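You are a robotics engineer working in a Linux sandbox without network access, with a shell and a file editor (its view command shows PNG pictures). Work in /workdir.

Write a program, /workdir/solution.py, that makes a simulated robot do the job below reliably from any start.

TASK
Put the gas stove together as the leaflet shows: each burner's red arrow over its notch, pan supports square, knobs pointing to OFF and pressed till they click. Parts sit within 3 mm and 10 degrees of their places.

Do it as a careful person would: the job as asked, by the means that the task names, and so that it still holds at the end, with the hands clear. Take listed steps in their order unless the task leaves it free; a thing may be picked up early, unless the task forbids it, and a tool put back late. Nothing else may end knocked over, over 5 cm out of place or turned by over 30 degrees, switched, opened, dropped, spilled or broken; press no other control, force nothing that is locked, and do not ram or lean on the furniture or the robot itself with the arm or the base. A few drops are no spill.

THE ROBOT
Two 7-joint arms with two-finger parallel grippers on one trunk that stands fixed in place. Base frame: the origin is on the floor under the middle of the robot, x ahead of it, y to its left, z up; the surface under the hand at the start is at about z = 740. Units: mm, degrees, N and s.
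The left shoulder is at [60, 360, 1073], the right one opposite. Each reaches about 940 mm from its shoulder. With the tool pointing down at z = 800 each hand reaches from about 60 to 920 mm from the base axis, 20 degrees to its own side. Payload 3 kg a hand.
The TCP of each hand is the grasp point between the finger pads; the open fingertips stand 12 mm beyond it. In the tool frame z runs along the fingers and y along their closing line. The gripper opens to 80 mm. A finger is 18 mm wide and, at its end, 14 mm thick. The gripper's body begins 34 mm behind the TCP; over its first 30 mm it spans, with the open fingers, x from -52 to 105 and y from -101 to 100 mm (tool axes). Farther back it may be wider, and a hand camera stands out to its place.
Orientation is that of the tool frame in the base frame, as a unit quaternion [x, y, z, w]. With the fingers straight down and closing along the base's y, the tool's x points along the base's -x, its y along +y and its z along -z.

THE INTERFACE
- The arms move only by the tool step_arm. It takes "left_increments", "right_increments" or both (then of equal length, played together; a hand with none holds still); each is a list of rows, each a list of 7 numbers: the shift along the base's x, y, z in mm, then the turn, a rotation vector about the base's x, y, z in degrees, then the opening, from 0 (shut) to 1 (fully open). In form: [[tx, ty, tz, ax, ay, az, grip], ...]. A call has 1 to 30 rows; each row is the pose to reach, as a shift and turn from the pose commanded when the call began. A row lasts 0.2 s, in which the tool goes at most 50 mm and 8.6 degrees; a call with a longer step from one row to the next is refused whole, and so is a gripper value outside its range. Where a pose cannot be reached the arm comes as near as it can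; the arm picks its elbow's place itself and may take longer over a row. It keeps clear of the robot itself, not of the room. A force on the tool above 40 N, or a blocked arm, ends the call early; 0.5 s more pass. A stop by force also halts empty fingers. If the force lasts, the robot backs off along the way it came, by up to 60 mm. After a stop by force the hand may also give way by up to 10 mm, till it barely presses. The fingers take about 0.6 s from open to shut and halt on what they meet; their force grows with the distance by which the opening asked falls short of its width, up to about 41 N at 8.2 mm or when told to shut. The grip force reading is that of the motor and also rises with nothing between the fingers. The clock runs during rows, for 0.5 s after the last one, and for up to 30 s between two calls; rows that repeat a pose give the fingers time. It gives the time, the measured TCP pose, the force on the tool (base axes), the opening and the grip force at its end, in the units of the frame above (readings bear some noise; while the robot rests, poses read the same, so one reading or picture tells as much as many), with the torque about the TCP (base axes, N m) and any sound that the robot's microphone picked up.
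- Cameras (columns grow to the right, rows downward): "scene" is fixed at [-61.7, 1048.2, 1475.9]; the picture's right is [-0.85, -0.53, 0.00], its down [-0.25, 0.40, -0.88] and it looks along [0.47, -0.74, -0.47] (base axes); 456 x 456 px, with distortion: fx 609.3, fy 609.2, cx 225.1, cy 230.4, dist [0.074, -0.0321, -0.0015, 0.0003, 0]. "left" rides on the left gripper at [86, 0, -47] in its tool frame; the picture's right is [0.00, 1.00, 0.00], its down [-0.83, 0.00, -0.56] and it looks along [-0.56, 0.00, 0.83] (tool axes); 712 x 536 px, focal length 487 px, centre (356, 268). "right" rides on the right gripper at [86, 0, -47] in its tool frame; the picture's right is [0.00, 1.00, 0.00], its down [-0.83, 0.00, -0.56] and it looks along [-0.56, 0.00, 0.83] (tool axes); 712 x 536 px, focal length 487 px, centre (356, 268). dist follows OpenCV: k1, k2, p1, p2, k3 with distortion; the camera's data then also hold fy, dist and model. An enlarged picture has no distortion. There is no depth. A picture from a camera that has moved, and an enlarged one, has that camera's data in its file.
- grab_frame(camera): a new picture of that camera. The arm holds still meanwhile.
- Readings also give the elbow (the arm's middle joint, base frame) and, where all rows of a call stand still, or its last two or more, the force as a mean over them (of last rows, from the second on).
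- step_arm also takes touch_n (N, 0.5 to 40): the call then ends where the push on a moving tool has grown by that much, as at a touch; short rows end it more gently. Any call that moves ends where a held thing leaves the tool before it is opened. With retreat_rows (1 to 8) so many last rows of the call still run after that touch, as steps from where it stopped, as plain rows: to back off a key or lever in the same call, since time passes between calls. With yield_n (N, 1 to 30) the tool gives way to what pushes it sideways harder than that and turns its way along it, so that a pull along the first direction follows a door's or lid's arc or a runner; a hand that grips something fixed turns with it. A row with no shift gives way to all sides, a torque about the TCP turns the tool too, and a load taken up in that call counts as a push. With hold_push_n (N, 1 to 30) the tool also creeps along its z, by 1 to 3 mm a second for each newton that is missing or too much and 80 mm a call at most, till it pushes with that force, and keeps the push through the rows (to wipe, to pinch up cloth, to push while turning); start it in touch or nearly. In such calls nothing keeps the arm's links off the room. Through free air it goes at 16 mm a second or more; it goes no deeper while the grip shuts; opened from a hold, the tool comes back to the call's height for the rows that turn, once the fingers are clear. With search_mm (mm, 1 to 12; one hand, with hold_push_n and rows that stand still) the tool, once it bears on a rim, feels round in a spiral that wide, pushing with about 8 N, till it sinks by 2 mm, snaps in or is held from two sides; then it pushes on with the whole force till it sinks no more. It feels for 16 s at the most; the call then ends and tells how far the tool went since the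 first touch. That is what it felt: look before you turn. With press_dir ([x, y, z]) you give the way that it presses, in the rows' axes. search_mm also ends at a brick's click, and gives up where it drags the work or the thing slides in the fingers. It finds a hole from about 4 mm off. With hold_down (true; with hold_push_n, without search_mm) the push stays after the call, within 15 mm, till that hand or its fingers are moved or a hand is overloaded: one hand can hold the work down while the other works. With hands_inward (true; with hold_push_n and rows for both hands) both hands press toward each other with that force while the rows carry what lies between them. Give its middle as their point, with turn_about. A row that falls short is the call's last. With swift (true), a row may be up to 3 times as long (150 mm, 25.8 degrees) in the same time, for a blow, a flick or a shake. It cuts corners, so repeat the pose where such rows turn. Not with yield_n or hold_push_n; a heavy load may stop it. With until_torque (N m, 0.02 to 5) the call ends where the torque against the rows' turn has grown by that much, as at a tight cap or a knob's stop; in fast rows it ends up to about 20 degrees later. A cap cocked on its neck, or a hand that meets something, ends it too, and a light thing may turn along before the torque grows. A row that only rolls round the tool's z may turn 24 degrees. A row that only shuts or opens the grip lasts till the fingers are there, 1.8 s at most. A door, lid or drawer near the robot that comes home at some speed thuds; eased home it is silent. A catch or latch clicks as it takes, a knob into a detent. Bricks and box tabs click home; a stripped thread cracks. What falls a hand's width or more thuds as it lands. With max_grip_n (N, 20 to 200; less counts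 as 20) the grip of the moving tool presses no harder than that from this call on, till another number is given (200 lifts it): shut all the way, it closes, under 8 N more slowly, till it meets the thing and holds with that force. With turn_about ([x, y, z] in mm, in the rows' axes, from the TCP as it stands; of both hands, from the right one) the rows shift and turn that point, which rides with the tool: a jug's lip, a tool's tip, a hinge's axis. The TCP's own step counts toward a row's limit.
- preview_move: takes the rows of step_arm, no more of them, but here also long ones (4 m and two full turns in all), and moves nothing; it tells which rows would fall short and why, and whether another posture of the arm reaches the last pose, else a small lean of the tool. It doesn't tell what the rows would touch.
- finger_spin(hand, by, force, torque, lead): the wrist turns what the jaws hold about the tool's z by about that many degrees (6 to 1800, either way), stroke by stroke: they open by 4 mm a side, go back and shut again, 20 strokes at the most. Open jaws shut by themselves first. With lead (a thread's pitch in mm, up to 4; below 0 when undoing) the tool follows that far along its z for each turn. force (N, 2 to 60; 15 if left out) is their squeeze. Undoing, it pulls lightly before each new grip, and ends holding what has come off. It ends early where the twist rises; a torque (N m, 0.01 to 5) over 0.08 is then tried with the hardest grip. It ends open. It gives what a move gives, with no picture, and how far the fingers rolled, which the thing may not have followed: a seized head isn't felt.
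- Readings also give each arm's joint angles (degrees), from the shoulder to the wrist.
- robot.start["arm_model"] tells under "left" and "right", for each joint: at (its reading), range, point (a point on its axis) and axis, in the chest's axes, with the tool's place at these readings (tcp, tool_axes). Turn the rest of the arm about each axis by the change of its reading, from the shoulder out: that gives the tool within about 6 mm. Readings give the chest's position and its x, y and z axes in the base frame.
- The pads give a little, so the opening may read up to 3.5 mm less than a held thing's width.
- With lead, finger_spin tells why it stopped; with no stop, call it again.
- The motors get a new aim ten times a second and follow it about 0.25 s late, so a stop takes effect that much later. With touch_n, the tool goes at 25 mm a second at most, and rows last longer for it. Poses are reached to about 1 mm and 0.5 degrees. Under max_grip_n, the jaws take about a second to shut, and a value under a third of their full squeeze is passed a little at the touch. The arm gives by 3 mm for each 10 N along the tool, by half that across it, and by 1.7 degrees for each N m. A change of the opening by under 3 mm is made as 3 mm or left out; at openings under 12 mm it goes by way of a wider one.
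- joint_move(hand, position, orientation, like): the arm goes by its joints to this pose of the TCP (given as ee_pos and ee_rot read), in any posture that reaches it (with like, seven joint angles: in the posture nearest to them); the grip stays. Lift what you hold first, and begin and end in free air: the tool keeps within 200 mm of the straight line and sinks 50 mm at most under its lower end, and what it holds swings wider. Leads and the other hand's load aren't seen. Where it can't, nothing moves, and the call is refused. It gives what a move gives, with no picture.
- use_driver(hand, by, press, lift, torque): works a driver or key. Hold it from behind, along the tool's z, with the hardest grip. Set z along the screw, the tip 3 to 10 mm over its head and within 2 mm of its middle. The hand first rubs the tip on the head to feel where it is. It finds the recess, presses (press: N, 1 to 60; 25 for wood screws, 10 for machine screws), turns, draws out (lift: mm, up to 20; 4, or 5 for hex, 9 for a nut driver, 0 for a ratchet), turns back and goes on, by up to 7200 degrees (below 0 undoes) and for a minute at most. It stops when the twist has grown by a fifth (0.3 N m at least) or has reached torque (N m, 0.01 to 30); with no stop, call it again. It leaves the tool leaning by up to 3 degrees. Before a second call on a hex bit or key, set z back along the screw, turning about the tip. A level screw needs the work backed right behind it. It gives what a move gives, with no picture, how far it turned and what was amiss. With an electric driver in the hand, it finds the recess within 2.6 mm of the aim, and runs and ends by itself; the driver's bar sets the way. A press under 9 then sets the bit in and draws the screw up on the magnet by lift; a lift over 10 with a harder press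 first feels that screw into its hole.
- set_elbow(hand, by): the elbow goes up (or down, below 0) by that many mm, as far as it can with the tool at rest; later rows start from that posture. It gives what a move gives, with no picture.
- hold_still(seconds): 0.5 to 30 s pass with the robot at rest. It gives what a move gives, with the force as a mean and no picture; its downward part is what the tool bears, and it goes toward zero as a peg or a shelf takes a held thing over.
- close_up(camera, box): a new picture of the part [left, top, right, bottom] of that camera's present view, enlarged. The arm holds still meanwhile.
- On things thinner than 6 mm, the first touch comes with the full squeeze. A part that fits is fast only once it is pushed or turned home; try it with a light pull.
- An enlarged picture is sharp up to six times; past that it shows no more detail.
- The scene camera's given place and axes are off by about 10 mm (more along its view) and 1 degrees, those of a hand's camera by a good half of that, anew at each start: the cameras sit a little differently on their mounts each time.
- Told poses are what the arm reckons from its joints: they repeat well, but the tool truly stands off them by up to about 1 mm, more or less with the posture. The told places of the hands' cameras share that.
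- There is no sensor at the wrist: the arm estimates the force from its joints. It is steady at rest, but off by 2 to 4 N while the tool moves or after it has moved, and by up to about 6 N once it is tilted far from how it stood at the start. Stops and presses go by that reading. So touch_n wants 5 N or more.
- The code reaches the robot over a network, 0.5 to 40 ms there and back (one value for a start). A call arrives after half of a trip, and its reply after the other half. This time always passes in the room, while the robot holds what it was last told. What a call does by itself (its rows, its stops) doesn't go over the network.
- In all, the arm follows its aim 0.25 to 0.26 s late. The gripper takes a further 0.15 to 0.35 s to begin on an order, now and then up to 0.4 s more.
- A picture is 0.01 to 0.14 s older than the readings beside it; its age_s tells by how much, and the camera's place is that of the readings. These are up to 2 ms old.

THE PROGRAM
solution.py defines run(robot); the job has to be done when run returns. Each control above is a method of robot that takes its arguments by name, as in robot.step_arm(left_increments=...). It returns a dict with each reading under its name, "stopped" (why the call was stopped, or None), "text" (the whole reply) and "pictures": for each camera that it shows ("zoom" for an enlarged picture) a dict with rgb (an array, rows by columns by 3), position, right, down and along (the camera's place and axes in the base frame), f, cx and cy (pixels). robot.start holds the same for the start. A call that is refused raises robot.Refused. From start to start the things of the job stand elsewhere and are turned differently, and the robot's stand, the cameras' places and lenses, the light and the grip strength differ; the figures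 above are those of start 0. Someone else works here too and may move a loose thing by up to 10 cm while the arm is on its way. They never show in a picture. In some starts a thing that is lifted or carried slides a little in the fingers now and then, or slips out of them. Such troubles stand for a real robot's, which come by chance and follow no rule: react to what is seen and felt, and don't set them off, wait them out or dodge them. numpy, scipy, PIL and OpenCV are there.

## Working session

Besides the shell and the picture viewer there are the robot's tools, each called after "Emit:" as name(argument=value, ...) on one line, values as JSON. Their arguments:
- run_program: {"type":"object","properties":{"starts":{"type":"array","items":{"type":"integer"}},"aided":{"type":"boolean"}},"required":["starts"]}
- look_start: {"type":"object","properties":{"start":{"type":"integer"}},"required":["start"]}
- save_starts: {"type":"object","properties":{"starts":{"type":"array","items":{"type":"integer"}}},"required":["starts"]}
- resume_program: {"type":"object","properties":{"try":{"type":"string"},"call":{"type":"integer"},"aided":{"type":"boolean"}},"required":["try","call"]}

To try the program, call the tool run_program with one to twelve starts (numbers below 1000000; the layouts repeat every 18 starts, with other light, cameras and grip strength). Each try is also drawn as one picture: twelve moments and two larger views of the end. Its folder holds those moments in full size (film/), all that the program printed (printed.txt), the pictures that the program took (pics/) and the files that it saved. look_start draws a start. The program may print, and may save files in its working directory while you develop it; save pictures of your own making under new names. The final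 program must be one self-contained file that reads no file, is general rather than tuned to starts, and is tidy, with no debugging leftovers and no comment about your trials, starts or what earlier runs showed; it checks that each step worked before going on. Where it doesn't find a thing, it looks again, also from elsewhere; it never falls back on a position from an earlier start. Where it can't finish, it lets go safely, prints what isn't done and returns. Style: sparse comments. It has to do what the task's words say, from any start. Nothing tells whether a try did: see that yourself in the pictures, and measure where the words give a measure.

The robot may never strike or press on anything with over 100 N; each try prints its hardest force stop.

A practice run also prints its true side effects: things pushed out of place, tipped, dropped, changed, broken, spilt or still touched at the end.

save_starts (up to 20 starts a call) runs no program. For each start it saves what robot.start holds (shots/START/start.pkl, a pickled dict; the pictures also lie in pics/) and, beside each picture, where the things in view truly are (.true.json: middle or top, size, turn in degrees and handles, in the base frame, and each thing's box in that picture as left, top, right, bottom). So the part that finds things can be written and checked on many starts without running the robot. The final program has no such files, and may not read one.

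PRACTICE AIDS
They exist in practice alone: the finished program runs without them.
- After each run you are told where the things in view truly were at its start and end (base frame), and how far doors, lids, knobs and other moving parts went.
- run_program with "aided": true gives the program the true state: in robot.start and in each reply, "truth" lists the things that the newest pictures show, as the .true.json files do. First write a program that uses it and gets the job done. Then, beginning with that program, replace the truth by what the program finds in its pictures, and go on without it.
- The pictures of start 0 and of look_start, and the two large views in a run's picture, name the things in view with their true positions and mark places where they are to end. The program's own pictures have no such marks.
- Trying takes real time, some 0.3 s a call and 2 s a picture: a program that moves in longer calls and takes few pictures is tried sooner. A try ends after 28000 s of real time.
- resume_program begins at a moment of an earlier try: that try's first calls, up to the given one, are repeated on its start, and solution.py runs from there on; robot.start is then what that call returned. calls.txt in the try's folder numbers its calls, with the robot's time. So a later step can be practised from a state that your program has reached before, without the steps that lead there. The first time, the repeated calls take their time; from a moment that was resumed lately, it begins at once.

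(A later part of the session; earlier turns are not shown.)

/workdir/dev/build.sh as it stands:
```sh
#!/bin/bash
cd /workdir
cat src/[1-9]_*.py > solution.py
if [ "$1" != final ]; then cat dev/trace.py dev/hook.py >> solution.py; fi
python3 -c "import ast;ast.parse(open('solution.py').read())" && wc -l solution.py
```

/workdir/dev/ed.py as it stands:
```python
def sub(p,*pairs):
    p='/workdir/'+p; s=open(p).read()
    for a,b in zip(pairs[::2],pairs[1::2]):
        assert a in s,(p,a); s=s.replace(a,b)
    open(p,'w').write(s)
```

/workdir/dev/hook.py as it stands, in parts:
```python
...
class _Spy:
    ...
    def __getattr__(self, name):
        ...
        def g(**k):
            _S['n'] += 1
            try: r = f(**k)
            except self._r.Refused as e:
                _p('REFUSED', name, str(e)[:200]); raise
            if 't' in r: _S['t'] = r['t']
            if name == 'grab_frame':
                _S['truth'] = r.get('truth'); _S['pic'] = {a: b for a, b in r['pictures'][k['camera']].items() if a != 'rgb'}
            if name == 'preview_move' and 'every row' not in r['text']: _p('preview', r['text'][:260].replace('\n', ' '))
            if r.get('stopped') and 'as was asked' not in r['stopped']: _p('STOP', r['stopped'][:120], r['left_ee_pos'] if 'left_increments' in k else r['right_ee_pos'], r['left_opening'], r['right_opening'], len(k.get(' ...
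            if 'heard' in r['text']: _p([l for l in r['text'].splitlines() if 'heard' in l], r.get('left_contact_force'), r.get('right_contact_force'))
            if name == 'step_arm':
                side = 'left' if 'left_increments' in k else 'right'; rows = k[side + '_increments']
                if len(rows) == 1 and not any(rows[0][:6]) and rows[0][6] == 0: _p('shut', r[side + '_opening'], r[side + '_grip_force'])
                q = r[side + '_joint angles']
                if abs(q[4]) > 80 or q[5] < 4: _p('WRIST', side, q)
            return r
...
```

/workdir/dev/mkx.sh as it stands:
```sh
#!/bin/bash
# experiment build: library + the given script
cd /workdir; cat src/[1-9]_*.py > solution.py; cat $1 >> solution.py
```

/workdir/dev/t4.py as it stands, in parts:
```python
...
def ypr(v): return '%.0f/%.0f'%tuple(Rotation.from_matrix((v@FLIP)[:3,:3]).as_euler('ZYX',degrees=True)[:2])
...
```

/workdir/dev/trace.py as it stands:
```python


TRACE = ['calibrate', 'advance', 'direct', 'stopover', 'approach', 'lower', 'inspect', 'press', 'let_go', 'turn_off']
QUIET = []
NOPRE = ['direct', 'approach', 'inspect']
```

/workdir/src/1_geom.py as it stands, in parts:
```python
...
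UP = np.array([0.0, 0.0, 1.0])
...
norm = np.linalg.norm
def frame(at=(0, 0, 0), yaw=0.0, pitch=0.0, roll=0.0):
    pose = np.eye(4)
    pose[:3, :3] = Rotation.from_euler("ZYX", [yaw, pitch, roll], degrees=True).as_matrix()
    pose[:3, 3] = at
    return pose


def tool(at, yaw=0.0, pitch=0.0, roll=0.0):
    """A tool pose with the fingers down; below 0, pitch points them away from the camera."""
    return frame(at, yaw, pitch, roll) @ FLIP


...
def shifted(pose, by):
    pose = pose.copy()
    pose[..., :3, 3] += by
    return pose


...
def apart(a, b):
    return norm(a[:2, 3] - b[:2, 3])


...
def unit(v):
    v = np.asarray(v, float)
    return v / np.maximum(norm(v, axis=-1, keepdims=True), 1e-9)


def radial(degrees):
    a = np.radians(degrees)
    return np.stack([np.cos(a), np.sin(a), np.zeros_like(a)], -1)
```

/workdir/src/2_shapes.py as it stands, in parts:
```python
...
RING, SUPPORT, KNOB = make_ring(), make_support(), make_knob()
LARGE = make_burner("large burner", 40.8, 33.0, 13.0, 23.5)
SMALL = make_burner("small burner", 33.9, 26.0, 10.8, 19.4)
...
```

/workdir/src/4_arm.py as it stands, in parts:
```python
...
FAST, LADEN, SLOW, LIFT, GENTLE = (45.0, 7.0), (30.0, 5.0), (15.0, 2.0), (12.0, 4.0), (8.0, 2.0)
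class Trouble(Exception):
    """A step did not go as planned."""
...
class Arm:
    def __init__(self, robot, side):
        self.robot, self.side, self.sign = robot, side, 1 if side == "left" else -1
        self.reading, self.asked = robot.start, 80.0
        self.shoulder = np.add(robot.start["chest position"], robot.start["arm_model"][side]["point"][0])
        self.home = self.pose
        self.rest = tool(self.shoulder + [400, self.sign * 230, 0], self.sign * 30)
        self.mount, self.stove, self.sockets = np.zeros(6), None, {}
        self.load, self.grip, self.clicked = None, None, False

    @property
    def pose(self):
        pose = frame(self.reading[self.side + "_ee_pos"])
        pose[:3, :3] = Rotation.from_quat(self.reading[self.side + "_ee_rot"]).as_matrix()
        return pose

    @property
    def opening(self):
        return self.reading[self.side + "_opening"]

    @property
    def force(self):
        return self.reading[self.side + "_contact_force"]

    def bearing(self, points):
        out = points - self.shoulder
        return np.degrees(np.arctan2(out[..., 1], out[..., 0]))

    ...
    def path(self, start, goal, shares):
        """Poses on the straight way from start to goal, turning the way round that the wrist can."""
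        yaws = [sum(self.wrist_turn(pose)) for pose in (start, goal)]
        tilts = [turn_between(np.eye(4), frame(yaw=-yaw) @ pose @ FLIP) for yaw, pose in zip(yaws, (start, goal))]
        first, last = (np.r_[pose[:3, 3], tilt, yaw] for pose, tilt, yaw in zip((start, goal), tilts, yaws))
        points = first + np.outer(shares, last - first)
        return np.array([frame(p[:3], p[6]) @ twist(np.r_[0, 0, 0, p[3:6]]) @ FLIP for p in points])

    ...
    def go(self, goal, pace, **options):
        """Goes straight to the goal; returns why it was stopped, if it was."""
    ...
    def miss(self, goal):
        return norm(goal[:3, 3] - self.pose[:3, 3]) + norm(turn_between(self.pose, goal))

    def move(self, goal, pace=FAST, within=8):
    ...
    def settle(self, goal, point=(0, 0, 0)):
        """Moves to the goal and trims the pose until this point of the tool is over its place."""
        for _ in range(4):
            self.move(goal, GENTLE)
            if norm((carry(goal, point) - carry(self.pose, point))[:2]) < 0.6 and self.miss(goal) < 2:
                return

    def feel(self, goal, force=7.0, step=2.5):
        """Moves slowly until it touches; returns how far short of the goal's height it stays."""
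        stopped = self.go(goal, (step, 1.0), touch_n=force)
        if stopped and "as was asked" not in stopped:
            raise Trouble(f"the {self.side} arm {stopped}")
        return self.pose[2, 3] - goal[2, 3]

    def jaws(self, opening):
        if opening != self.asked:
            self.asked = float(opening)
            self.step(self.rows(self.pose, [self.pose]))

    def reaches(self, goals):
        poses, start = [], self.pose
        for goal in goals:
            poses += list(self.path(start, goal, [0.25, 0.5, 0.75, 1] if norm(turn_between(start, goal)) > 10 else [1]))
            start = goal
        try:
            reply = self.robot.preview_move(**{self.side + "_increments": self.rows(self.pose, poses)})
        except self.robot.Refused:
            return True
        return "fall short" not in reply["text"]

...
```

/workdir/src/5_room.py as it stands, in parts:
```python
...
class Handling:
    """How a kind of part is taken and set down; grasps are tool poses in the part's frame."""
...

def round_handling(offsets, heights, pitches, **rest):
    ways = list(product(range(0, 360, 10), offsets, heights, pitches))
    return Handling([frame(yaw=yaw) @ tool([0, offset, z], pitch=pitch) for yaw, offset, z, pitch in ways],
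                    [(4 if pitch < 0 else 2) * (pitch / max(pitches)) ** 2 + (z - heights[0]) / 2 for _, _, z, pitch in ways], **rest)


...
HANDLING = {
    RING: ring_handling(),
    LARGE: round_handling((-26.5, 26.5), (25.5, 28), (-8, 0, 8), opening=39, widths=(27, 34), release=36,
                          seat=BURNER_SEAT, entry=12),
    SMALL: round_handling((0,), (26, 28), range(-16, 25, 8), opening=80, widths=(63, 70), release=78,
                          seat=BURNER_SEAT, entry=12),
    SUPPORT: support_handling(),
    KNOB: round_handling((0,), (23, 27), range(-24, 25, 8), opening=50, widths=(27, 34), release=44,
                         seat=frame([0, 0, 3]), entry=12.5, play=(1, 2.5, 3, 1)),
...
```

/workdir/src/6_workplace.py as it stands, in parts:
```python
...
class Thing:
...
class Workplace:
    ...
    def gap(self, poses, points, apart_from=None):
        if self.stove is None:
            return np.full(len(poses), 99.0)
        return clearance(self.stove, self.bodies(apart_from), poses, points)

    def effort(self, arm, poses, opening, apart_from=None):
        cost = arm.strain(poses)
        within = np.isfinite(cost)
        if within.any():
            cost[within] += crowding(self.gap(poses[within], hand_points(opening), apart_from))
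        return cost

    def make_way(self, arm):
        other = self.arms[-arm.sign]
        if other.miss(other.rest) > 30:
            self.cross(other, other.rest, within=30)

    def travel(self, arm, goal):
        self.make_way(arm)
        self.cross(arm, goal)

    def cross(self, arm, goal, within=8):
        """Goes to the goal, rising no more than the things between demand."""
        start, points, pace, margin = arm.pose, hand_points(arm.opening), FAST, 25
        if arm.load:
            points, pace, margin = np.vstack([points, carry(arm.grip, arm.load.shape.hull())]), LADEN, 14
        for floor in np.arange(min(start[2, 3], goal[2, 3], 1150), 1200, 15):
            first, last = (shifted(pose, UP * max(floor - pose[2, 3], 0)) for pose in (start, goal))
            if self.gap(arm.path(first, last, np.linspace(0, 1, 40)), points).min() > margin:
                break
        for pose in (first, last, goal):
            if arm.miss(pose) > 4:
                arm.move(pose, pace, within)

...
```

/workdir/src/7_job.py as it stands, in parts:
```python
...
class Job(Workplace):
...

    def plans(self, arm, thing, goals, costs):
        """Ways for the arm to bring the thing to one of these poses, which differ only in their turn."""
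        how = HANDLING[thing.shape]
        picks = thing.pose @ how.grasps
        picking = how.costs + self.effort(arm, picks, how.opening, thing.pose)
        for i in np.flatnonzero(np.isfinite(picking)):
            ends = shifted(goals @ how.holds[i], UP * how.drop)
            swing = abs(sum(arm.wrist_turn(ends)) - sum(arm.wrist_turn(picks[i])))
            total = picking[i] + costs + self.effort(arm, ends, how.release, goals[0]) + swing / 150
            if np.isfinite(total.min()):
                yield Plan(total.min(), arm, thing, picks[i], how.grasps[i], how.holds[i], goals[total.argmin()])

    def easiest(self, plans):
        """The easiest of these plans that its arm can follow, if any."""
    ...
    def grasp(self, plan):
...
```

```bash
cd /workdir && dev/build.sh; for d in $(ls -dv runs/023_start*); do echo "== $d"; cat $d/trace.txt; done; tail -5 runs/023_start4/calls.txt
```

```text
1352 solution.py
== runs/023_start4
2 small burner it slipped h41 pitch0 along 0 across -8 z 754.0 tilt 0
2 knob the finger h1 pitch8 along 19 across 60 z 752.0 tilt 0
15 large burner the finger h15 pitch0 along -1 across -2 z 754.0 tilt 0
22 large burner the right  h51 pitch-0 along 1 across -0 z 754.0 tilt 0
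== runs/023_start5
21 large burner it slipped h42 pitch0 along 4 across 1 z 754.0 tilt 0
34 small burner it slipped h35 pitch8 along 0 across -0 z 754.0 tilt 0
lifts 48
== runs/023_start6
37 large burner it slipped h45 pitch0 along 20 across -2 z 754.0 tilt 0
44 large burner the finger h15 pitch0 along 1 across -1 z 754.0 tilt 0
lifts 47
== runs/023_start7
1 small burner the finger h13 pitch8 along -3 across 78 z 754.0 tilt 0
13 small burner it slipped h45 pitch8 along 10 across -39 z 754.0 tilt 0
16 large burner it slipped h39 pitch-0 along 5 across -1 z 754.0 tilt 0
17 small burner it slipped h39 pitch0 along 0 across 0 z 754.0 tilt 0
23 large burner the finger h14 pitch0 along -1 across -0 z 754.0 tilt 0
28 small burner it slipped h45 pitch0 along 5 across -12 z 754.0 tilt 0
36 small burner it slipped h45 pitch0 along -9 across 12 z 754.0 tilt 0
40 small burner it slipped from the right hand h94 LOST
lifts 45
== runs/023_start11
3 knob the finger h0 pitch8 along 26 across 63 z 752.0 tilt 0
12 large burner it slipped h46 pitch0 along 36 across 3 z 754.0 tilt 0
27 large burner the finger h15 pitch0 along 1 across -1 z 754.0 tilt 0
32 small burner it slipped from the left hand h105 LOST
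34 large burner the fingers met something above the large burner h15 LOST
lifts 40
== runs/023_start14
5 large burner it slipped h45 pitch0 along 30 across -3 z 754.0 tilt 0
13 large burner it slipped h45 pitch0 along 26 across 2 z 754.0 tilt 0
14 small burner it slipped h38 pitch16 along 3 across 2 z 754.0 tilt 0
lifts 48
== runs/023_start20
43 knob it slipped h27 pitch0 along 7 across -19 z 757.0 tilt 102
45 large burner it slipped h45 pitch-1 along 38 across -5 z 754.0 tilt 0
lifts 47
== runs/023_start24
12 large burner the finger h0 pitch-0 along -61 across -19 z 754.0 tilt 0
19 large burner the finger h11 pitch-8 along 1 across -1 z 754.0 tilt 0
22 large burner the finger h13 pitch8 along 0 across 0 z 754.0 tilt 0
37 large burner the finger h15 pitch-0 along 1 across 0 z 754.0 tilt 0
40 large burner the finger h14 pitch-8 along 0 across 0 z 754.0 tilt 0
41 small burner it slipped h88 pitch8 along -53 across -26 z 754.0 tilt 180
lifts 43
== runs/023_start34
3 knob it slipped h42 pitch0 along -0 across 1 z 752.0 tilt 0
18 small burner it slipped h43 pitch8 along 8 across 5 z 754.0 tilt 0
25 large burner it slipped h105 pitch-0 along 34 across -1 z 754.0 tilt 0
31 knob it slipped h105 pitch0 along 4 across -51 z 757.0 tilt 102
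39 large burner it slipped h99 pitch-1 along 33 across -3 z 754.0 tilt 0
40 small burner it slipped h101 pitch9 along -62 across -63 z 754.0 tilt 180
lifts 43
== runs/023_start43
1 small burner the right  h14 pitch8 along -4 across 56 z 754.0 tilt 0
3 large burner the finger h15 pitch0 along 1 across 1 z 754.0 tilt 0
10 large burner the finger h14 pitch0 along -1 across -0 z 754.0 tilt 0
13 large burner the finger h14 pitch0 along 0 across 0 z 754.0 tilt 0
20 large burner the finger h14 pitch-0 along -2 across 0 z 754.0 tilt 0
lifts 43
356 581.6 s step_arm
357 582.8 s step_arm
358 584.5 s step_arm
359 587.3 s step_arm
360 588.0 s step_arm
```

```bash
cd /workdir && df -h . | tail -1; du -sh runs; cat > dev/e8.py <<'E'

np.set_printoptions(precision=0,suppress=True)
_KEY = {RING: ('ring', 0), SUPPORT: ('support', 0), LARGE: ('large', -90), SMALL: ('small', -90), KNOB: ('knob', 90)}
VAR={SMALL:[(26,0),(15,0),(26,64),(15,64)],KNOB:[(23,0),(18.5,0),(18.5,27.5)],LARGE:[(25.5,0),(21,0)]}
def run(robot):
    out=open('trace.txt','w',buffering=1)
    job=Job(robot); T=robot.start['truth']
    st=[t for t in T if t['name']=='gas stove'][0]['centre']
    job.stove=frame([st[0]-107,st[1],808])
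    for a in job.arms.values():
        a.stove=job.stove; a.sockets={s:job.stove@frame([128,128*s,0]) for s in(1,-1)}
    def mk(sh,t): return frame([*t['centre'][:2],740],t['yaw']+_KEY[sh][1])
    for sh,(k,o) in _KEY.items():
        job.things+=[Thing(sh,mk(sh,t)) for t in T if k in t['name']]
    rng=np.random.default_rng(int(st[0]+st[1]+T[0]['centre'][0]))
    def find(a,th,both=True):
        r=list(robot.grab_frame(camera=a.side)['truth'])
        if both: r+=list(robot.grab_frame(camera='scene')['truth'])
        c=[t for t in r if _KEY[th.shape][0] in t['name'] and not any(o is not th and o.shape is th.shape and norm(o.pose[:2,3]-t['centre'][:2])<4 for o in job.things)]
        return min(c,key=lambda t:norm(th.pose[:2,3]-t['centre'][:2])) if c else None
    todo=[t for t in job.things if t.shape is SMALL]+[t for t in job.things if t.shape is LARGE]+[t for t in job.things if t.shape is KNOB][:1]
    for th in todo:
        sh=th.shape; how=HANDLING[sh]; plan=None
        how.grasps=how.holds=np.array([frame(yaw=y)@tool([0,o,VAR[sh][1][0]]) for y in range(0,360,10) for o in((26.5,-26.5) if sh is LARGE else(0,))]); how.costs=np.zeros(len(how.grasps))
        for n in range({SMALL:60,LARGE:30,KNOB:24}[sh]):
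          try:
            z,ask=VAR[sh][rng.integers(len(VAR[sh]))]
            if plan is None:
                plan=job.easiest([p for a in job.arms.values() for p in job.plans(a,th,th.pose[None],0)])
                if not plan: print('noplan',sh.name,file=out); break
                a=plan.arm; a.jaws(how.opening); job.travel(a,shifted(plan.pick,UP*60))
                t=find(a,th,False)
                if t is None or apart(mk(sh,t),th.pose)>3:
                    t=find(a,th); th.pose=mk(sh,t); plan=None; continue
                a.settle(shifted(plan.pick,UP*25)); base=shifted(plan.pick,-UP*VAR[sh][1][0])
                if a.feel(plan.pick)>2.5: raise Trouble('met')
            pick=shifted(base,UP*z); a.move(pick,SLOW); a.jaws(ask); a.load=th
            a.move(shifted(pick,UP*45),LIFT); a.move(shifted(pick,UP*105),LADEN)
            t=find(a,th,False); slide=(a.pose[2,3]-z+sh.height/2-t['centre'][2]) if t else np.nan
            print('L',sh.name.split()[0],z,ask,'ok slide %.0f tilt %s'%(slide,t and t['tilt']),file=out)
            a.move(shifted(pick,UP*(max(slide,0) if slide==slide else 0)),LADEN); a.load=None; a.jaws(how.opening if sh is not LARGE else 36)
          except Trouble as e:
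            h=a.pose[2,3]-740-z; a.load=None; a.jaws(how.opening); a.go(shifted(a.pose,UP*100),FAST); t=find(a,th); pk=plan.pick if plan else np.eye(4); plan=None
            k='L' if isinstance(e,Slip) else 'E '+str(e)
            if not t: print(k,sh.name.split()[0],z,ask,'SLIP h%.0f'%h,'LOST',file=out); break
            d=np.array(t['centre'][:2])-th.pose[:2,3]
            print(k,sh.name.split()[0],z,ask,'SLIP h%.0f'%h,'along %.0f across %.0f'%(d@pk[:2,0],d@pk[:2,1]),'z',t['centre'][2],'tilt',t['tilt'],file=out)
            th.pose=mk(sh,t)
            if t['tilt']>5 or t['centre'][2]<700 or t['centre'][2]>760: break
        if plan: a.go(shifted(a.pose,UP*100),FAST)
E
dev/mkx.sh dev/e8.py; rm -rf runs/023_start*/pics
```

```text
/dev/vda        252G  3.8G   78G   5% /
2.4G	runs
```

Emit:
run_program(starts=[4,5,6,7,11,14,20,24,34,43], aided=true)

```text
start 4: the program ran to its end; ended at 1045 s after 836 calls; force stops 0; side effects: none; picture: runs/024_start4/film.png
truly, at the start (base frame, mm): burner drip ring middle [586.0, 213.0, 746.0], turned 167.0 degrees; large brass burner middle [470.0, -25.0, 754.0], turned -125.0 degrees; pan support middle [795.0, 161.0, 765.0], turned 13.0 degrees; burner drip ring middle [501.0, -648.0, 746.0], turned -14.0 degrees; small brass burner middle [497.0, -411.0, 754.0], turned -9.0 degrees; pan support middle [727.0, -666.0, 765.0], turned 90.0 degrees; gas knob middle [468.0, -148.0, 752.0], turned 42.0 degrees; gas knob middle [499.0, -330.0, 752.0], turned -133.0 degrees; gas stove middle [702.0, -200.0, 784.0], turned -90.0 degrees
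truly, at the end (base frame, mm): burner drip ring middle [586.0, 213.0, 746.0], turned 167.0 degrees; large brass burner middle [421.0, 48.0, 754.0], turned -134.0 degrees; pan support middle [795.0, 161.0, 765.0], turned 13.0 degrees; burner drip ring middle [501.0, -648.0, 746.0], turned -14.0 degrees; small brass burner middle [508.0, -409.0, 754.0], turned 5.0 degrees; pan support middle [727.0, -666.0, 765.0], turned 90.0 degrees; gas knob middle [471.0, -149.0, 752.0], turned 43.0 degrees; gas knob middle [499.0, -330.0, 752.0], turned -133.0 degrees; gas stove middle [702.0, -200.0, 784.0], turned -90.0 degrees

start 5: the program ran to its end; ended at 426 s after 344 calls; force stops 0; side effects: none; picture: runs/024_start5/film.png
truly, at the start (base frame, mm): burner drip ring middle [498.0, 258.0, 746.0], turned -71.0 degrees; large brass burner middle [427.0, 50.0, 754.0], turned -52.0 degrees; pan support middle [735.0, 217.0, 765.0], turned -113.0 degrees; burner drip ring middle [495.0, -585.0, 746.0], turned -93.0 degrees; small brass burner middle [443.0, -368.0, 754.0], turned -173.0 degrees; pan support middle [726.0, -578.0, 765.0], turned 148.0 degrees; gas knob middle [427.0, -162.0, 752.0], turned 121.0 degrees; gas knob middle [454.0, -278.0, 752.0], turned 55.0 degrees; gas stove middle [652.0, -150.0, 784.0], turned -90.0 degrees
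truly, at the end (base frame, mm): burner drip ring middle [498.0, 258.0, 746.0], turned -71.0 degrees; large brass burner middle [467.0, -92.0, 754.0], turned -54.0 degrees; pan support middle [735.0, 217.0, 765.0], turned -113.0 degrees; burner drip ring middle [495.0, -585.0, 746.0], turned -93.0 degrees; small brass burner middle [381.0, -232.0, 754.0], turned 106.0 degrees; pan support middle [726.0, -578.0, 765.0], turned 148.0 degrees; gas knob middle [426.0, -162.0, 752.0], turned 127.0 degrees; gas knob middle [458.0, -276.0, 752.0], turned 54.0 degrees; gas stove middle [652.0, -150.0, 784.0], turned -90.0 degrees

start 6: the program ran to its end; ended at 1062 s after 860 calls; force stops 0; side effects: stove large on the floor; picture: runs/024_start6/film.png
truly, at the start (base frame, mm): burner drip ring middle [511.0, 311.0, 746.0], turned -78.0 degrees; large brass burner middle [485.0, 108.0, 754.0], turned -57.0 degrees; pan support middle [746.0, 304.0, 765.0], turned -120.0 degrees; burner drip ring middle [532.0, -543.0, 746.0], turned -36.0 degrees; small brass burner middle [477.0, -305.0, 754.0], turned 111.0 degrees; pan support middle [753.0, -551.0, 765.0], turned -3.0 degrees; gas knob middle [476.0, -8.0, 752.0], turned 142.0 degrees; gas knob middle [476.0, -116.0, 752.0], turned 105.0 degrees; gas stove middle [702.0, -100.0, 784.0], turned -90.0 degrees
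truly, at the end (base frame, mm): burner drip ring middle [532.0, -543.0, 746.0], turned -36.0 degrees; small brass burner middle [476.0, -234.0, 754.0], turned -132.0 degrees; pan support middle [753.0, -551.0, 765.0], turned -3.0 degrees; gas knob middle [471.0, -72.0, 752.0], turned 138.0 degrees; gas knob middle [476.0, -116.0, 752.0], turned 105.0 degrees; gas stove middle [702.0, -100.0, 784.0], turned -90.0 degrees

start 7: the program crashed; ended at 246 s after 209 calls; force stops 0; side effects: none; picture: runs/024_start7/film.png
truly, at the start (base frame, mm): burner drip ring middle [492.0, 236.0, 746.0], turned 93.0 degrees; large brass burner middle [472.0, 39.0, 754.0], turned -141.0 degrees; pan support middle [725.0, 233.0, 765.0], turned -33.0 degrees; burner drip ring middle [522.0, -645.0, 746.0], turned -90.0 degrees; small brass burner middle [486.0, -440.0, 754.0], turned -36.0 degrees; pan support middle [855.0, -658.0, 765.0], turned -69.0 degrees; gas knob middle [469.0, -184.0, 752.0], turned 177.0 degrees; gas knob middle [497.0, -115.0, 752.0], turned 179.0 degrees; gas stove middle [702.0, -200.0, 784.0], turned -90.0 degrees
truly, at the end (base frame, mm): 
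Traceback (most recent call last):
  File "solution.py", line 1275, in run
    t=find(a,th); th.pose=mk(sh,t); plan=None; continue
                          ~~^^^^^^
  File "solution.py", line 1253, in mk
    def mk(sh,t): return frame([*t['centre'][:2],740],t['yaw']+_KEY[sh][1])
                                 ~^^^^^^^^^^
TypeError: 'NoneType' object is not subscriptable

start 11: the program ran to its end; ended at 308 s after 252 calls; force stops 0; side effects: none; picture: runs/024_start11/film.png
truly, at the start (base frame, mm): burner drip ring middle [535.0, 251.0, 746.0], turned -63.0 degrees; large brass burner middle [385.0, 57.0, 754.0], turned -114.0 degrees; pan support middle [790.0, 291.0, 765.0], turned -117.0 degrees; burner drip ring middle [506.0, -635.0, 746.0], turned 70.0 degrees; small brass burner middle [456.0, -337.0, 754.0], turned -1.0 degrees; pan support middle [732.0, -550.0, 765.0], turned 26.0 degrees; gas knob middle [411.0, -97.0, 752.0], turned -141.0 degrees; gas knob middle [430.0, -191.0, 752.0], turned -147.0 degrees; gas stove middle [652.0, -150.0, 784.0], turned -90.0 degrees
truly, at the end (base frame, mm): burner drip ring middle [535.0, 251.0, 746.0], turned -63.0 degrees; large brass burner middle [379.0, 36.0, 754.0], turned -101.0 degrees; pan support middle [790.0, 291.0, 765.0], turned -117.0 degrees; burner drip ring middle [506.0, -635.0, 746.0], turned 70.0 degrees; small brass burner middle [456.0, -337.0, 754.0], turned -1.0 degrees; pan support middle [732.0, -550.0, 765.0], turned 26.0 degrees; gas knob middle [488.0, -131.0, 752.0], turned -142.0 degrees; gas knob middle [430.0, -191.0, 752.0], turned -147.0 degrees; gas stove middle [652.0, -150.0, 784.0], turned -90.0 degrees

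start 14: the program ran to its end; ended at 938 s after 759 calls; force stops 0; side effects: none; picture: runs/024_start14/film.png
truly, at the start (base frame, mm): burner drip ring middle [472.0, 327.0, 746.0], turned 77.0 degrees; large brass burner middle [429.0, 99.0, 754.0], turned -144.0 degrees; pan support middle [762.0, 260.0, 765.0], turned -171.0 degrees; burner drip ring middle [483.0, -528.0, 746.0], turned -85.0 degrees; small brass burner middle [423.0, -349.0, 754.0], turned -142.0 degrees; pan support middle [682.0, -577.0, 765.0], turned -15.0 degrees; gas knob middle [411.0, -59.0, 752.0], turned -108.0 degrees; gas knob middle [439.0, -168.0, 752.0], turned -26.0 degrees; gas stove middle [652.0, -150.0, 784.0], turned -90.0 degrees; stove leaflet middle [931.0, -197.0, 873.0], turned -85.0 degrees
truly, at the end (base frame, mm): burner drip ring middle [472.0, 327.0, 746.0], turned 77.0 degrees; large brass burner middle [381.0, 68.0, 754.0], turned -141.0 degrees; pan support middle [762.0, 260.0, 765.0], turned -171.0 degrees; burner drip ring middle [483.0, -528.0, 746.0], turned -85.0 degrees; small brass burner middle [421.0, -385.0, 754.0], turned -151.0 degrees; pan support middle [682.0, -577.0, 765.0], turned -15.0 degrees; gas knob middle [419.0, -34.0, 752.0], turned 78.0 degrees; gas knob middle [439.0, -168.0, 752.0], turned -26.0 degrees; gas stove middle [652.0, -150.0, 784.0], turned -90.0 degrees

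start 20: the program ran to its end; ended at 1036 s after 833 calls; force stops 1, the hardest at 40 N; side effects: none; picture: runs/024_start20/film.png
truly, at the start (base frame, mm): burner drip ring middle [506.0, 205.0, 746.0], turned -89.0 degrees; large brass burner middle [449.0, -61.0, 754.0], turned -162.0 degrees; pan support middle [772.0, 219.0, 765.0], turned -21.0 degrees; burner drip ring middle [628.0, -639.0, 746.0], turned -87.0 degrees; small brass burner middle [479.0, -381.0, 754.0], turned -126.0 degrees; pan support middle [921.0, -599.0, 765.0], turned -91.0 degrees; gas knob middle [460.0, -257.0, 752.0], turned -104.0 degrees; gas knob middle [636.0, -510.0, 752.0], turned -36.0 degrees; gas stove middle [702.0, -200.0, 784.0], turned -90.0 degrees
truly, at the end (base frame, mm): burner drip ring middle [506.0, 205.0, 746.0], turned -89.0 degrees; large brass burner middle [429.0, -36.0, 754.0], turned -167.0 degrees; pan support middle [772.0, 219.0, 765.0], turned -21.0 degrees; burner drip ring middle [628.0, -639.0, 746.0], turned -87.0 degrees; small brass burner middle [521.0, -392.0, 754.0], turned -115.0 degrees; pan support middle [921.0, -599.0, 765.0], turned -91.0 degrees; gas knob middle [460.0, -257.0, 752.0], turned -115.0 degrees; gas knob middle [636.0, -510.0, 752.0], turned -36.0 degrees; gas stove middle [702.0, -200.0, 784.0], turned -90.0 degrees

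start 24: the program crashed; ended at 271 s after 236 calls; force stops 1, the hardest at 40 N; side effects: none; picture: runs/024_start24/film.png
truly, at the start (base frame, mm): burner drip ring middle [511.0, 311.0, 746.0], turned -78.0 degrees; large brass burner middle [485.0, 108.0, 754.0], turned -57.0 degrees; pan support middle [746.0, 304.0, 765.0], turned -120.0 degrees; burner drip ring middle [532.0, -543.0, 746.0], turned -36.0 degrees; small brass burner middle [477.0, -305.0, 754.0], turned 111.0 degrees; pan support middle [753.0, -551.0, 765.0], turned -3.0 degrees; gas knob middle [476.0, -8.0, 752.0], turned 142.0 degrees; gas knob middle [476.0, -116.0, 752.0], turned 105.0 degrees; gas stove middle [702.0, -100.0, 784.0], turned -90.0 degrees; stove leaflet middle [963.0, -104.0, 873.0], turned -89.0 degrees
truly, at the end (base frame, mm): 
Traceback (most recent call last):
  File "solution.py", line 1275, in run
    t=find(a,th); th.pose=mk(sh,t); plan=None; continue
                          ~~^^^^^^
  File "solution.py", line 1253, in mk
    def mk(sh,t): return frame([*t['centre'][:2],740],t['yaw']+_KEY[sh][1])
                                 ~^^^^^^^^^^
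TypeError: 'NoneType' object is not subscriptable

start 34: the program ran to its end; ended at 991 s after 793 calls; force stops 0; side effects: none; picture: runs/024_start34/film.png
truly, at the start (base frame, mm): burner drip ring middle [475.0, 219.0, 746.0], turned -144.0 degrees; large brass burner middle [427.0, -26.0, 754.0], turned 108.0 degrees; pan support middle [734.0, 194.0, 765.0], turned 52.0 degrees; burner drip ring middle [496.0, -724.0, 746.0], turned 21.0 degrees; small brass burner middle [405.0, -469.0, 754.0], turned -32.0 degrees; pan support middle [750.0, -692.0, 765.0], turned -54.0 degrees; gas knob middle [410.0, -210.0, 752.0], turned 80.0 degrees; gas knob middle [469.0, -289.0, 752.0], turned 107.0 degrees; gas stove middle [652.0, -250.0, 784.0], turned -90.0 degrees
truly, at the end (base frame, mm): burner drip ring middle [475.0, 219.0, 746.0], turned -144.0 degrees; large brass burner middle [418.0, -26.0, 754.0], turned 110.0 degrees; pan support middle [734.0, 194.0, 765.0], turned 52.0 degrees; burner drip ring middle [496.0, -724.0, 746.0], turned 21.0 degrees; small brass burner middle [374.0, -439.0, 754.0], turned -43.0 degrees; pan support middle [750.0, -692.0, 765.0], turned -54.0 degrees; gas knob middle [403.0, -223.0, 752.0], turned -157.0 degrees; gas knob middle [469.0, -289.0, 752.0], turned 107.0 degrees; gas stove middle [652.0, -250.0, 784.0], turned -90.0 degrees

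start 43: the program ran to its end; ended at 1015 s after 840 calls; force stops 0; side effects: none; picture: runs/024_start43/film.png
truly, at the start (base frame, mm): burner drip ring middle [492.0, 236.0, 746.0], turned 93.0 degrees; large brass burner middle [472.0, 39.0, 754.0], turned -141.0 degrees; pan support middle [725.0, 233.0, 765.0], turned -33.0 degrees; burner drip ring middle [522.0, -645.0, 746.0], turned -90.0 degrees; small brass burner middle [486.0, -440.0, 754.0], turned -36.0 degrees; pan support middle [855.0, -658.0, 765.0], turned -69.0 degrees; gas knob middle [469.0, -184.0, 752.0], turned 177.0 degrees; gas knob middle [497.0, -115.0, 752.0], turned 179.0 degrees; gas stove middle [702.0, -200.0, 784.0], turned -90.0 degrees
truly, at the end (base frame, mm): burner drip ring middle [492.0, 236.0, 746.0], turned 93.0 degrees; large brass burner middle [473.0, 40.0, 754.0], turned -155.0 degrees; pan support middle [725.0, 233.0, 765.0], turned -33.0 degrees; burner drip ring middle [522.0, -645.0, 746.0], turned -90.0 degrees; small brass burner middle [508.0, -423.0, 754.0], turned -37.0 degrees; pan support middle [855.0, -658.0, 765.0], turned -69.0 degrees; gas knob middle [474.0, -185.0, 752.0], turned -167.0 degrees; gas knob middle [497.0, -115.0, 752.0], turned 179.0 degrees; gas stove middle [702.0, -200.0, 784.0], turned -90.0 degrees
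```

```bash
cd /workdir && dev/build.sh; rm -rf runs/024_start*/pics; cat > dev/e8s.py <<'E'
import glob,sys,collections
C=collections.defaultdict(list)
for f in sorted(glob.glob('/workdir/runs/%03d_start*/trace.txt'%int(sys.argv[1]))):
    for l in open(f):
        w=l.split()
        if w[0]=='L': C[tuple(w[1:4])].append(w[4:])
        else: print(f.split('/')[3],l.strip())
for k,v in sorted(C.items()):
    sl=[x for x in v if x[0]=='SLIP']; ok=[x for x in v if x[0]=='ok']
    print(k,'lifts',len(v),'slips',len(sl),'slides',sorted(int(x[2]) for x in ok if x[2]!='nan' and abs(int(x[2]))>2))
    print('     ',[' '.join(x[i] for i in(1,3,5,9)) if len(x)>4 else x[1]+' LOST' for x in sl])
E
python3 dev/e8s.py 24
```

```text
1352 solution.py
024_start11 noplan small burner
024_start11 noplan knob
024_start20 E the left arm stopped in row 3 (left hand): the force on the tool passed its limit at 40 N (the readings are from after the stop); the commanded pose is now the measured one large 21 0 SLIP h1 along -1 across 1 z 754.0 tilt 0
024_start24 noplan small burner
024_start24 E the left arm stopped in row 3 (left hand): the force on the tool passed its limit at 40 N (the readings are from after the stop); the commanded pose is now the measured one large 21 0 SLIP h2 along 1 across -2 z 754.0 tilt 0
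024_start5 noplan large burner
024_start7 noplan small burner
('knob', '18.5', '0') lifts 50 slips 0 slides []
      []
('knob', '18.5', '27.5') lifts 45 slips 0 slides []
      []
('knob', '23', '0') lifts 50 slips 2 slides [-3]
      ['h105 0 26 180', 'h105 -3 -14 180']
('large', '21', '0') lifts 114 slips 10 slides [-3, 3, 7]
      ['h100 -4 -47 0', 'h45 1 12 0', 'h45 8 24 0', 'h42 0 -13 0', 'h45 6 -3 0', 'h41 -0 -6 0', 'h38 0 -1 0', 'h105 6 -147 0', 'h105 29 -94 0', 'h105 LOST']
('large', '25.5', '0') lifts 133 slips 9 slides [-4, -4, 5]
      ['h45 -1 31 0', 'h42 -2 1 0', 'h100 -2 49 0', 'h41 -0 6 0', 'h45 13 -30 0', 'h39 0 -4 0', 'h105 LOST', 'h102 11 -87 0', 'h105 514 2212 90']
('small', '15', '0') lifts 107 slips 2 slides [104, 104, 104, 104, 105, 105, 105, 105, 105, 105, 105, 105, 105, 105, 106, 106]
      ['h45 10 -13 0', 'h39 -1 1 0']
('small', '15', '64') lifts 89 slips 1 slides [104, 104, 104, 104, 105, 105, 105, 105, 105, 105, 105, 105, 105, 106, 106]
      ['h44 -6 -17 0']
('small', '26', '0') lifts 108 slips 5 slides [3, 3, 105, 105, 105, 106, 106, 106, 106]
      ['h44 3 13 0', 'h45 5 -0 0', 'h104 7 126 180', 'h45 41 6 0', 'h44 11 -2 0']
('small', '26', '64') lifts 91 slips 12 slides [-4, -3, 6, 104, 105, 105, 105, 105, 105, 105, 106, 106, 106, 106, 106]
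      ['h44 -4 -19 0', 'h37 -3 -0 0', 'h45 -9 -0 0', 'h44 -5 -8 0', 'h44 -11 11 0', 'h46 9 24 0', 'h105 0 0 0', 'h44 -6 -2 0', 'h46 -1 -23 0', 'h45 29 1 0', 'h103 -3 14 0', 'h45 7 -7 0']
```

```bash
cd /workdir && cat dev/t4.py && python3 - <<'E'
import sys; sys.path.insert(0,'dev')
from ed import sub
sub('src/5_room.py','''def round_handling(offsets, heights, pitches, **rest):
    ways = list(product(range(0, 360, 10), offsets, heights, pitches))
    return Handling([frame(yaw=yaw) @ tool([0, offset, z], pitch=pitch) for yaw, offset, z, pitch in ways],
                    [(4 if pitch < 0 else 2) * (pitch / max(pitches)) ** 2 + (z - heights[0]) / 2 for _, _, z, pitch in ways], **rest)
''','''def round_handling(offsets, tip_heights, pitches, **rest):
    """Grasps from all sides; the deep and upright ones are preferred."""
    grasps, costs = [], []
    for yaw, offset, tips, pitch in product(range(0, 360, 10), offsets, tip_heights, pitches):
        z = tips + np.abs(radial(pitch)) @ [12, 9, 0]
        grasps.append(frame(yaw=yaw) @ tool([0, offset, z], pitch=pitch))
        costs.append((4 if pitch < 0 else 2) * (pitch / max(pitches)) ** 2 + 0.7 * (tips - tip_heights[0]))
    return Handling(grasps, costs, **rest)
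''','(25.5, 28), (-8, 0, 8)','(13, 15.5), (-8, 0, 8)','(26, 28), range(-16, 25, 8)','(4, 8, 13), range(-16, 25, 8)',
'(23, 27), range(-24, 25, 8)','(7.5, 11, 14), range(-24, 25, 8)')
sub('src/7_job.py','''    def plans(self, arm, thing, goals, costs):''','''    def skid_risk(self, thing, picks):
        """Pinched by one side, the large burner skids that way if it slips: not to the edge, nor into other parts."""
        if thing.shape is not LARGE:
            return 0
        sides = unit((picks[:, :3, 3] - thing.pose[:3, 3]) * [1, 1, 0])
        tracks = thing.pose[:3, 3] + sides[:, None] * np.arange(40, 200, 30)[:, None]
        blocked = [(norm(tracks - other.pose[:3, 3], axis=-1) < LARGE.radius + other.shape.radius + 10).any(1)
                   for other in self.things if other is not thing and not other.seated]
        return 14 * np.maximum(0.2 - sides @ self.stove[:3, 0], 0) + 4 * np.any(blocked, 0)

    def plans(self, arm, thing, goals, costs):''',
'''picking = how.costs + self.effort(''','''picking = how.costs + self.skid_risk(thing, picks) + self.effort(''')
sub('src/6_workplace.py','''        for floor in np.arange(min(start[2, 3], goal[2, 3], 1150), 1200, 15):
            first, last = (shifted(pose, UP * max(floor - pose[2, 3], 0)) for pose in (start, goal))
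            if self.gap(arm.path(first, last, np.linspace(0, 1, 40)), points).min() > margin:
                break
        for pose in (first, last, goal):
''','''
        def clear(first, last):
            return self.gap(arm.path(first, last, np.linspace(0, 1, 40)), points).min() > margin

        floors = np.arange(min(start[2, 3], goal[2, 3], 1150), 1200, 10)
        raised = [[shifted(pose, UP * max(floor - pose[2, 3], 0)) for pose in (start, goal)] for floor in floors]
        first, last = next((pair for pair in raised if clear(*pair)), raised[-1])
        if arm.load:
            first = next((lower for lower, _ in raised if clear(lower, last)), first)
        for pose in (first, last, goal):
''')
E
```

```text
from lib import *
# the planner on the true layouts
class R: pass
KEY={RING:('ring',0),SUPPORT:('support',0),LARGE:('large',-90),SMALL:('small',-90),KNOB:('knob',90)}
def mk(s):
    r=R(); r.start=pickle.load(open('../shots/%d/start.pkl'%s,'rb')); job=Job(r); T={}
    for f in glob.glob('../shots/%d/pics/*.true.json'%s):
        for t in json.load(open(f))['things']: T[(t['name'],tuple(t['centre']))]=t
    st=[t for t in T.values() if t['name']=='gas stove'][0]; job.stove=frame([st['centre'][0]-107,st['centre'][1],808])
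    job.make_way=lambda a:None
    for a in job.arms.values():
        a.stove=job.stove; a.sockets={k:job.stove@frame([128,k*128,0]) for k in(1,-1)}; a.reaches=lambda g:True
    for sh,(k,off) in KEY.items():
        for t in T.values():
            if k in t['name']: job.things.append(Thing(sh,frame([*t['centre'][:2],740],t['yaw']+off)))
    return job
def ypr(v): return '%.0f/%.0f'%tuple(Rotation.from_matrix((v@FLIP)[:3,:3]).as_euler('ZYX',degrees=True)[:2])
def play(job):
    out=[]
    for sh,side in STEPS:
        for k in range(4):
            p=d=job.direct(job.loose(sh),side)
            if not p: p=job.stopover(min(job.loose(sh),key=lambda t:-side*t.pose[1,3]),side)
            if not p: out.append('FAIL '+sh.name); return out
            out.append('%s%s%s %.1f %s>%s'%('' if d else 'STOPOVER ',sh.name.split()[-1][0],p.arm.side[0].upper(),p.cost,ypr(p.pick),ypr(p.goal@p.hold))); p.thing.pose=p.goal
            if d: p.thing.seated=True; break
        else: out.append('FAIL loop '+sh.name); return out
    return out
if __name__=='__main__':
  for s in range(18):
    job=mk(s); t0=time.time(); out=play(job)
    print(s,'%.0fs'%(time.time()-t0),' | '.join(out[2:4]+out[6:]))
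```

```bash
cd /workdir/dev && python3 - <<'E'
import re
s=open('t4.py').read()
s=s.replace("ypr(p.goal@p.hold))); p.thing","ypr(p.goal@p.hold))+' z%.0f'%p.grasp[2,3]+(' skid%.0f'%np.degrees(np.arctan2(*(p.pick-p.thing.pose)[1::-1,3])) if sh is LARGE else '')); p.thing")
open('t4.py','w').write(s)
E
python3 t4.py
```

```text
0 2s bR 5.7 -15/0>70/0 z25 skid75 | bR 6.4 1/8>-10/8 z17 | kL 3.9 0/0>-150/0 z20 | kL 6.7 -176/8>-30/8 z21
1 4s bL 6.0 -21/0>-100/0 z25 skid69 | bR 9.1 -25/8>180/8 z17 | kL 5.3 12/0>-100/0 z20 | kL 3.2 -12/0>-70/0 z20
2 2s bR 6.0 -22/0>50/0 z25 skid68 | bR 6.5 -16/8>20/8 z17 | kL 3.6 -14/0>0/0 z20 | kR 8.5 74/-8>20/-8 z21
3 2s bL 6.3 -21/0>50/0 z25 skid69 | bR 8.1 -3/8>100/8 z17 | kL 4.2 163/16>-100/16 z22 | kL 5.1 2/-16>-80/-16 z22
4 2s bR 5.4 -25/0>10/0 z25 skid65 | bR 9.4 21/0>-60/0 z16 | kL 3.9 -18/0>-150/0 z20 | kL 7.9 157/24>-160/24 z22
5 3s bR 5.6 -12/0>-50/0 z25 skid78 | bR 7.6 -3/8>80/8 z17 | kR 4.2 21/8>170/8 z21 | kL 10.1 -5/-8>-150/-8 z24
6 3s bL 5.9 -17/0>-50/0 z25 skid73 | bR 7.5 1/8>160/8 z17 | kR 4.2 5/8>170/8 z21 | kR 4.7 -18/0>110/0 z20
7 3s bR 5.8 -21/0>30/0 z25 skid69 | bR 6.8 -6/8>-60/8 z17 | kR 3.6 -23/8>70/8 z21 | kR 5.4 9/0>100/0 z20
8 5s bR 5.0 -19/0>-30/0 z25 skid71 | bR 23.0 -3/-8>80/-8 z17 | kL 3.7 -7/0>-170/0 z20 | kL 4.7 146/0>-70/0 z20
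9 2s bL 7.6 32/0>-110/0 z25 skid-58 | bR 7.3 -29/8>70/8 z17 | kL 3.8 -24/0>180/0 z20 | kL 6.3 17/-16>-100/-16 z22
10 3s bL 7.4 -43/0>180/0 z25 skid47 | bR 6.9 -3/8>50/8 z17 | kL 3.2 3/0>0/0 z20 | kL 5.0 164/16>-160/16 z22
11 4s bR 6.1 -14/0>10/0 z25 skid76 | bR 23.2 169/16>80/16 z18 | kL 3.3 -31/0>20/0 z19 | kL 6.0 153/16>-150/16 z22
12 2s bR 5.7 -11/0>-40/0 z25 skid79 | bR 6.8 -20/8>20/8 z17 | kL 3.0 -3/-8>10/-8 z21 | kL 4.1 -5/-16>-40/-16 z22
13 3s bR 6.3 -24/0>140/0 z25 skid66 | bR 7.7 -18/8>160/8 z17 | kL 3.7 -166/16>160/16 z22 | kL 4.5 32/0>-80/0 z20
14 3s bR 5.8 -14/0>40/0 z25 skid76 | bR 7.0 -2/8>50/8 z17 | kL 3.3 -18/0>0/0 z20 | kL 2.8 -6/0>-70/0 z20
15 3s bR 5.9 -20/0>70/0 z25 skid70 | bR 8.4 -22/8>160/8 z17 | kL 3.2 -22/0>30/0 z20 | kR 5.3 -19/8>130/8 z21
16 3s bR 6.4 -22/0>140/0 z25 skid68 | bR 7.5 -12/8>-70/8 z17 | kL 4.2 -10/0>180/0 z20 | kR 21.6 -173/16>-10/16 z22
17 2s bR 8.4 167/8>-10/8 z26 skid77 | bR 6.2 12/8>-20/8 z17 | kL 4.1 6/0>180/0 z20 | kL 6.3 177/8>-20/8 z21
```

```bash
cd /workdir && cat > dev/e9.py <<'E'

np.set_printoptions(precision=1,suppress=True)
def run(robot):
    robot.start.setdefault('arm_model',{s:{'point':[[60,360*k,0]]} for s,k in(('left',1),('right',-1))})
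    a=Arm(robot,'right')
    print(a.reading['text'])
    r=robot.hold_still(seconds=.5)
    q=Rotation.from_matrix(a.rest[:3,:3]).as_quat().tolist()
    for like in ([11,0,4,113,0,66,15],):
        try:
            r=robot.joint_move(hand='right',position=a.rest[:3,3].tolist(),orientation=q,like=like); print(r['text'])
        except robot.Refused as e: print('refused',e)
E
dev/mkx.sh dev/e9.py
```

```text
(no output)
```

Emit:
resume_program(try="023_start4", call=360, aided=true)

```text
start 4: the program ran to its end; ended at 594 s after 2 calls; force stops 0; side effects: none; picture: runs/025_start4/film.png
truly, at the start (base frame, mm): burner drip ring middle [586.0, 213.0, 746.0], turned 167.0 degrees; large brass burner middle [470.0, -25.0, 754.0], turned -125.0 degrees; pan support middle [795.0, 161.0, 765.0], turned 13.0 degrees; burner drip ring middle [501.0, -648.0, 746.0], turned -14.0 degrees; small brass burner middle [497.0, -411.0, 754.0], turned -9.0 degrees; pan support middle [727.0, -666.0, 765.0], turned 90.0 degrees; gas knob middle [468.0, -148.0, 752.0], turned 42.0 degrees; gas knob middle [499.0, -330.0, 752.0], turned -133.0 degrees; gas stove middle [702.0, -200.0, 784.0], turned -90.0 degrees
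truly, at the end (base frame, mm): burner drip ring middle [586.0, 213.0, 746.0], turned 167.0 degrees; large brass burner middle [468.0, -22.0, 754.0], turned -120.0 degrees; pan support middle [795.0, 161.0, 765.0], turned 13.0 degrees; burner drip ring middle [501.0, -648.0, 746.0], turned -14.0 degrees; small brass burner middle [495.0, -404.0, 754.0], turned -6.0 degrees; pan support middle [727.0, -666.0, 765.0], turned 90.0 degrees; gas knob middle [450.0, -209.0, 752.0], turned 43.0 degrees; gas knob middle [500.0, -329.0, 752.0], turned -129.0 degrees
t: 588.0
left_ee_pos: [459.6, 590.3, 1072.9]
left_ee_rot: [-0.258, 0.966, 0.001, -0.002]
left_contact_force: [0.5, 1.4, 0.9]
left_torque: [-0.17, 0.14, 0.0]
left_opening: 43.7
left_grip_force: 0.2
left_joint angles: [-9.5, -15.5, -19.2, 134.4, -6.1, 60.7, 4.7]
left_elbow: [45.9, 385.1, 1398.0]
right_ee_pos: [480.3, -471.7, 911.1]
right_ee_rot: [0.239, 0.966, -0.025, 0.093]
right_contact_force: [1.1, -1.5, 0.2]
right_torque: [0.07, 0.09, -0.02]
right_opening: 78.0
right_grip_force: 0.1
right_joint angles: [150.4, -15.8, -159.6, 122.9, 163.4, -32.8, -149.4]
right_elbow: [214.0, -413.9, 1356.0]
right hand out of reach, approached as far as the arm can: row 1 (row 1: joint 5, 6 at its end (1 is at the shoulder); short by 7.0 mm and 1.0 degrees)
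right joints allow a turn about the tool's z of: [260.0, -60.0]
chest position: [-0.1, 0.1, 1072.8]
chest axes: [[1.0, 0.0, 0.0], [0.0, 1.0, 0.0], [0.0, 0.0, 1.0]]
t: 594.3
left_ee_pos: [459.7, 590.1, 1073.0]
left_ee_rot: [-0.257, 0.966, 0.001, -0.002]
left_contact_force: [0.5, 1.3, 1.4]
left_torque: [-0.1, 0.03, 0.01]
left_opening: 43.7
left_grip_force: 0.0
left_joint angles: [-9.5, -15.5, -19.2, 134.4, -6.1, 60.7, 4.7]
left_elbow: [45.9, 385.1, 1398.0]
right_ee_pos: [459.7, -590.4, 1072.8]
right_ee_rot: [0.258, 0.966, 0.003, 0.0]
right_contact_force: [0.2, 0.0, 0.0]
right_torque: [-0.08, 0.12, 0.05]
right_opening: 78.0
right_grip_force: 0.1
right_joint angles: [-8.1, -15.8, -20.7, 134.6, -6.0, 60.5, 4.8]
right_elbow: [44.0, -387.0, 1397.9]
chest position: [-0.1, 0.1, 1072.8]
chest axes: [[1.0, 0.0, 0.0], [0.0, 1.0, 0.0], [0.0, 0.0, 1.0]]
```

```bash
cd /workdir && python3 - <<'E'
import re,glob,numpy as np
Q=np.array([eval(m) for f in glob.glob('runs/01[345]_*/trace.txt') for m in re.findall(r' q (\[.*\])',open(f).read())]); print(Q.min(0),Q.max(0))
import sys; sys.path.insert(0,'dev')
from ed import sub
sub('src/4_arm.py','''        self.home = self.pose
''','''        self.home, self.posture = self.pose, self.joints
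''','''    def bearing(self, points):''','''    @property
    def joints(self):
        return list(self.reading[self.side + "_joint angles"])

    def bearing(self, points):''','''    def reaches(self, goals):''','''    def unwind(self):
        """Brings an empty arm that has wound itself up back to its first posture."""
        if not self.load and np.abs(self.joints[:5:2]).max() > 100:
            self.go(shifted(self.pose, UP * max(self.rest[2, 3] - self.pose[2, 3], 0)), FAST)
            with suppress(self.robot.Refused):
                self.reading = self.robot.joint_move(hand=self.side, position=self.rest[:3, 3].tolist(), like=self.posture,
                                                     orientation=Rotation.from_matrix(self.rest[:3, :3]).as_quat().tolist())

    def reaches(self, goals):''')
sub('src/6_workplace.py','''        other = self.arms[-arm.sign]
        if other.miss(other.rest) > 30:
            self.cross(other, other.rest, within=30)
''','''        other = self.arms[-arm.sign]
        other.unwind()
        if other.miss(other.rest) > 30:
            self.cross(other, other.rest, within=30)
        arm.unwind()
''')
E
sed -i "s/if name == 'step_arm':/if name == 'joint_move': _p('WRIST unwind', k['hand'])\n            if name == 'step_arm':/" dev/hook.py; dev/build.sh
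```

```text
[-112  -64 -134   53  -76    2 -179] [141  72 134 156  62  83 114]
1386 solution.py
```

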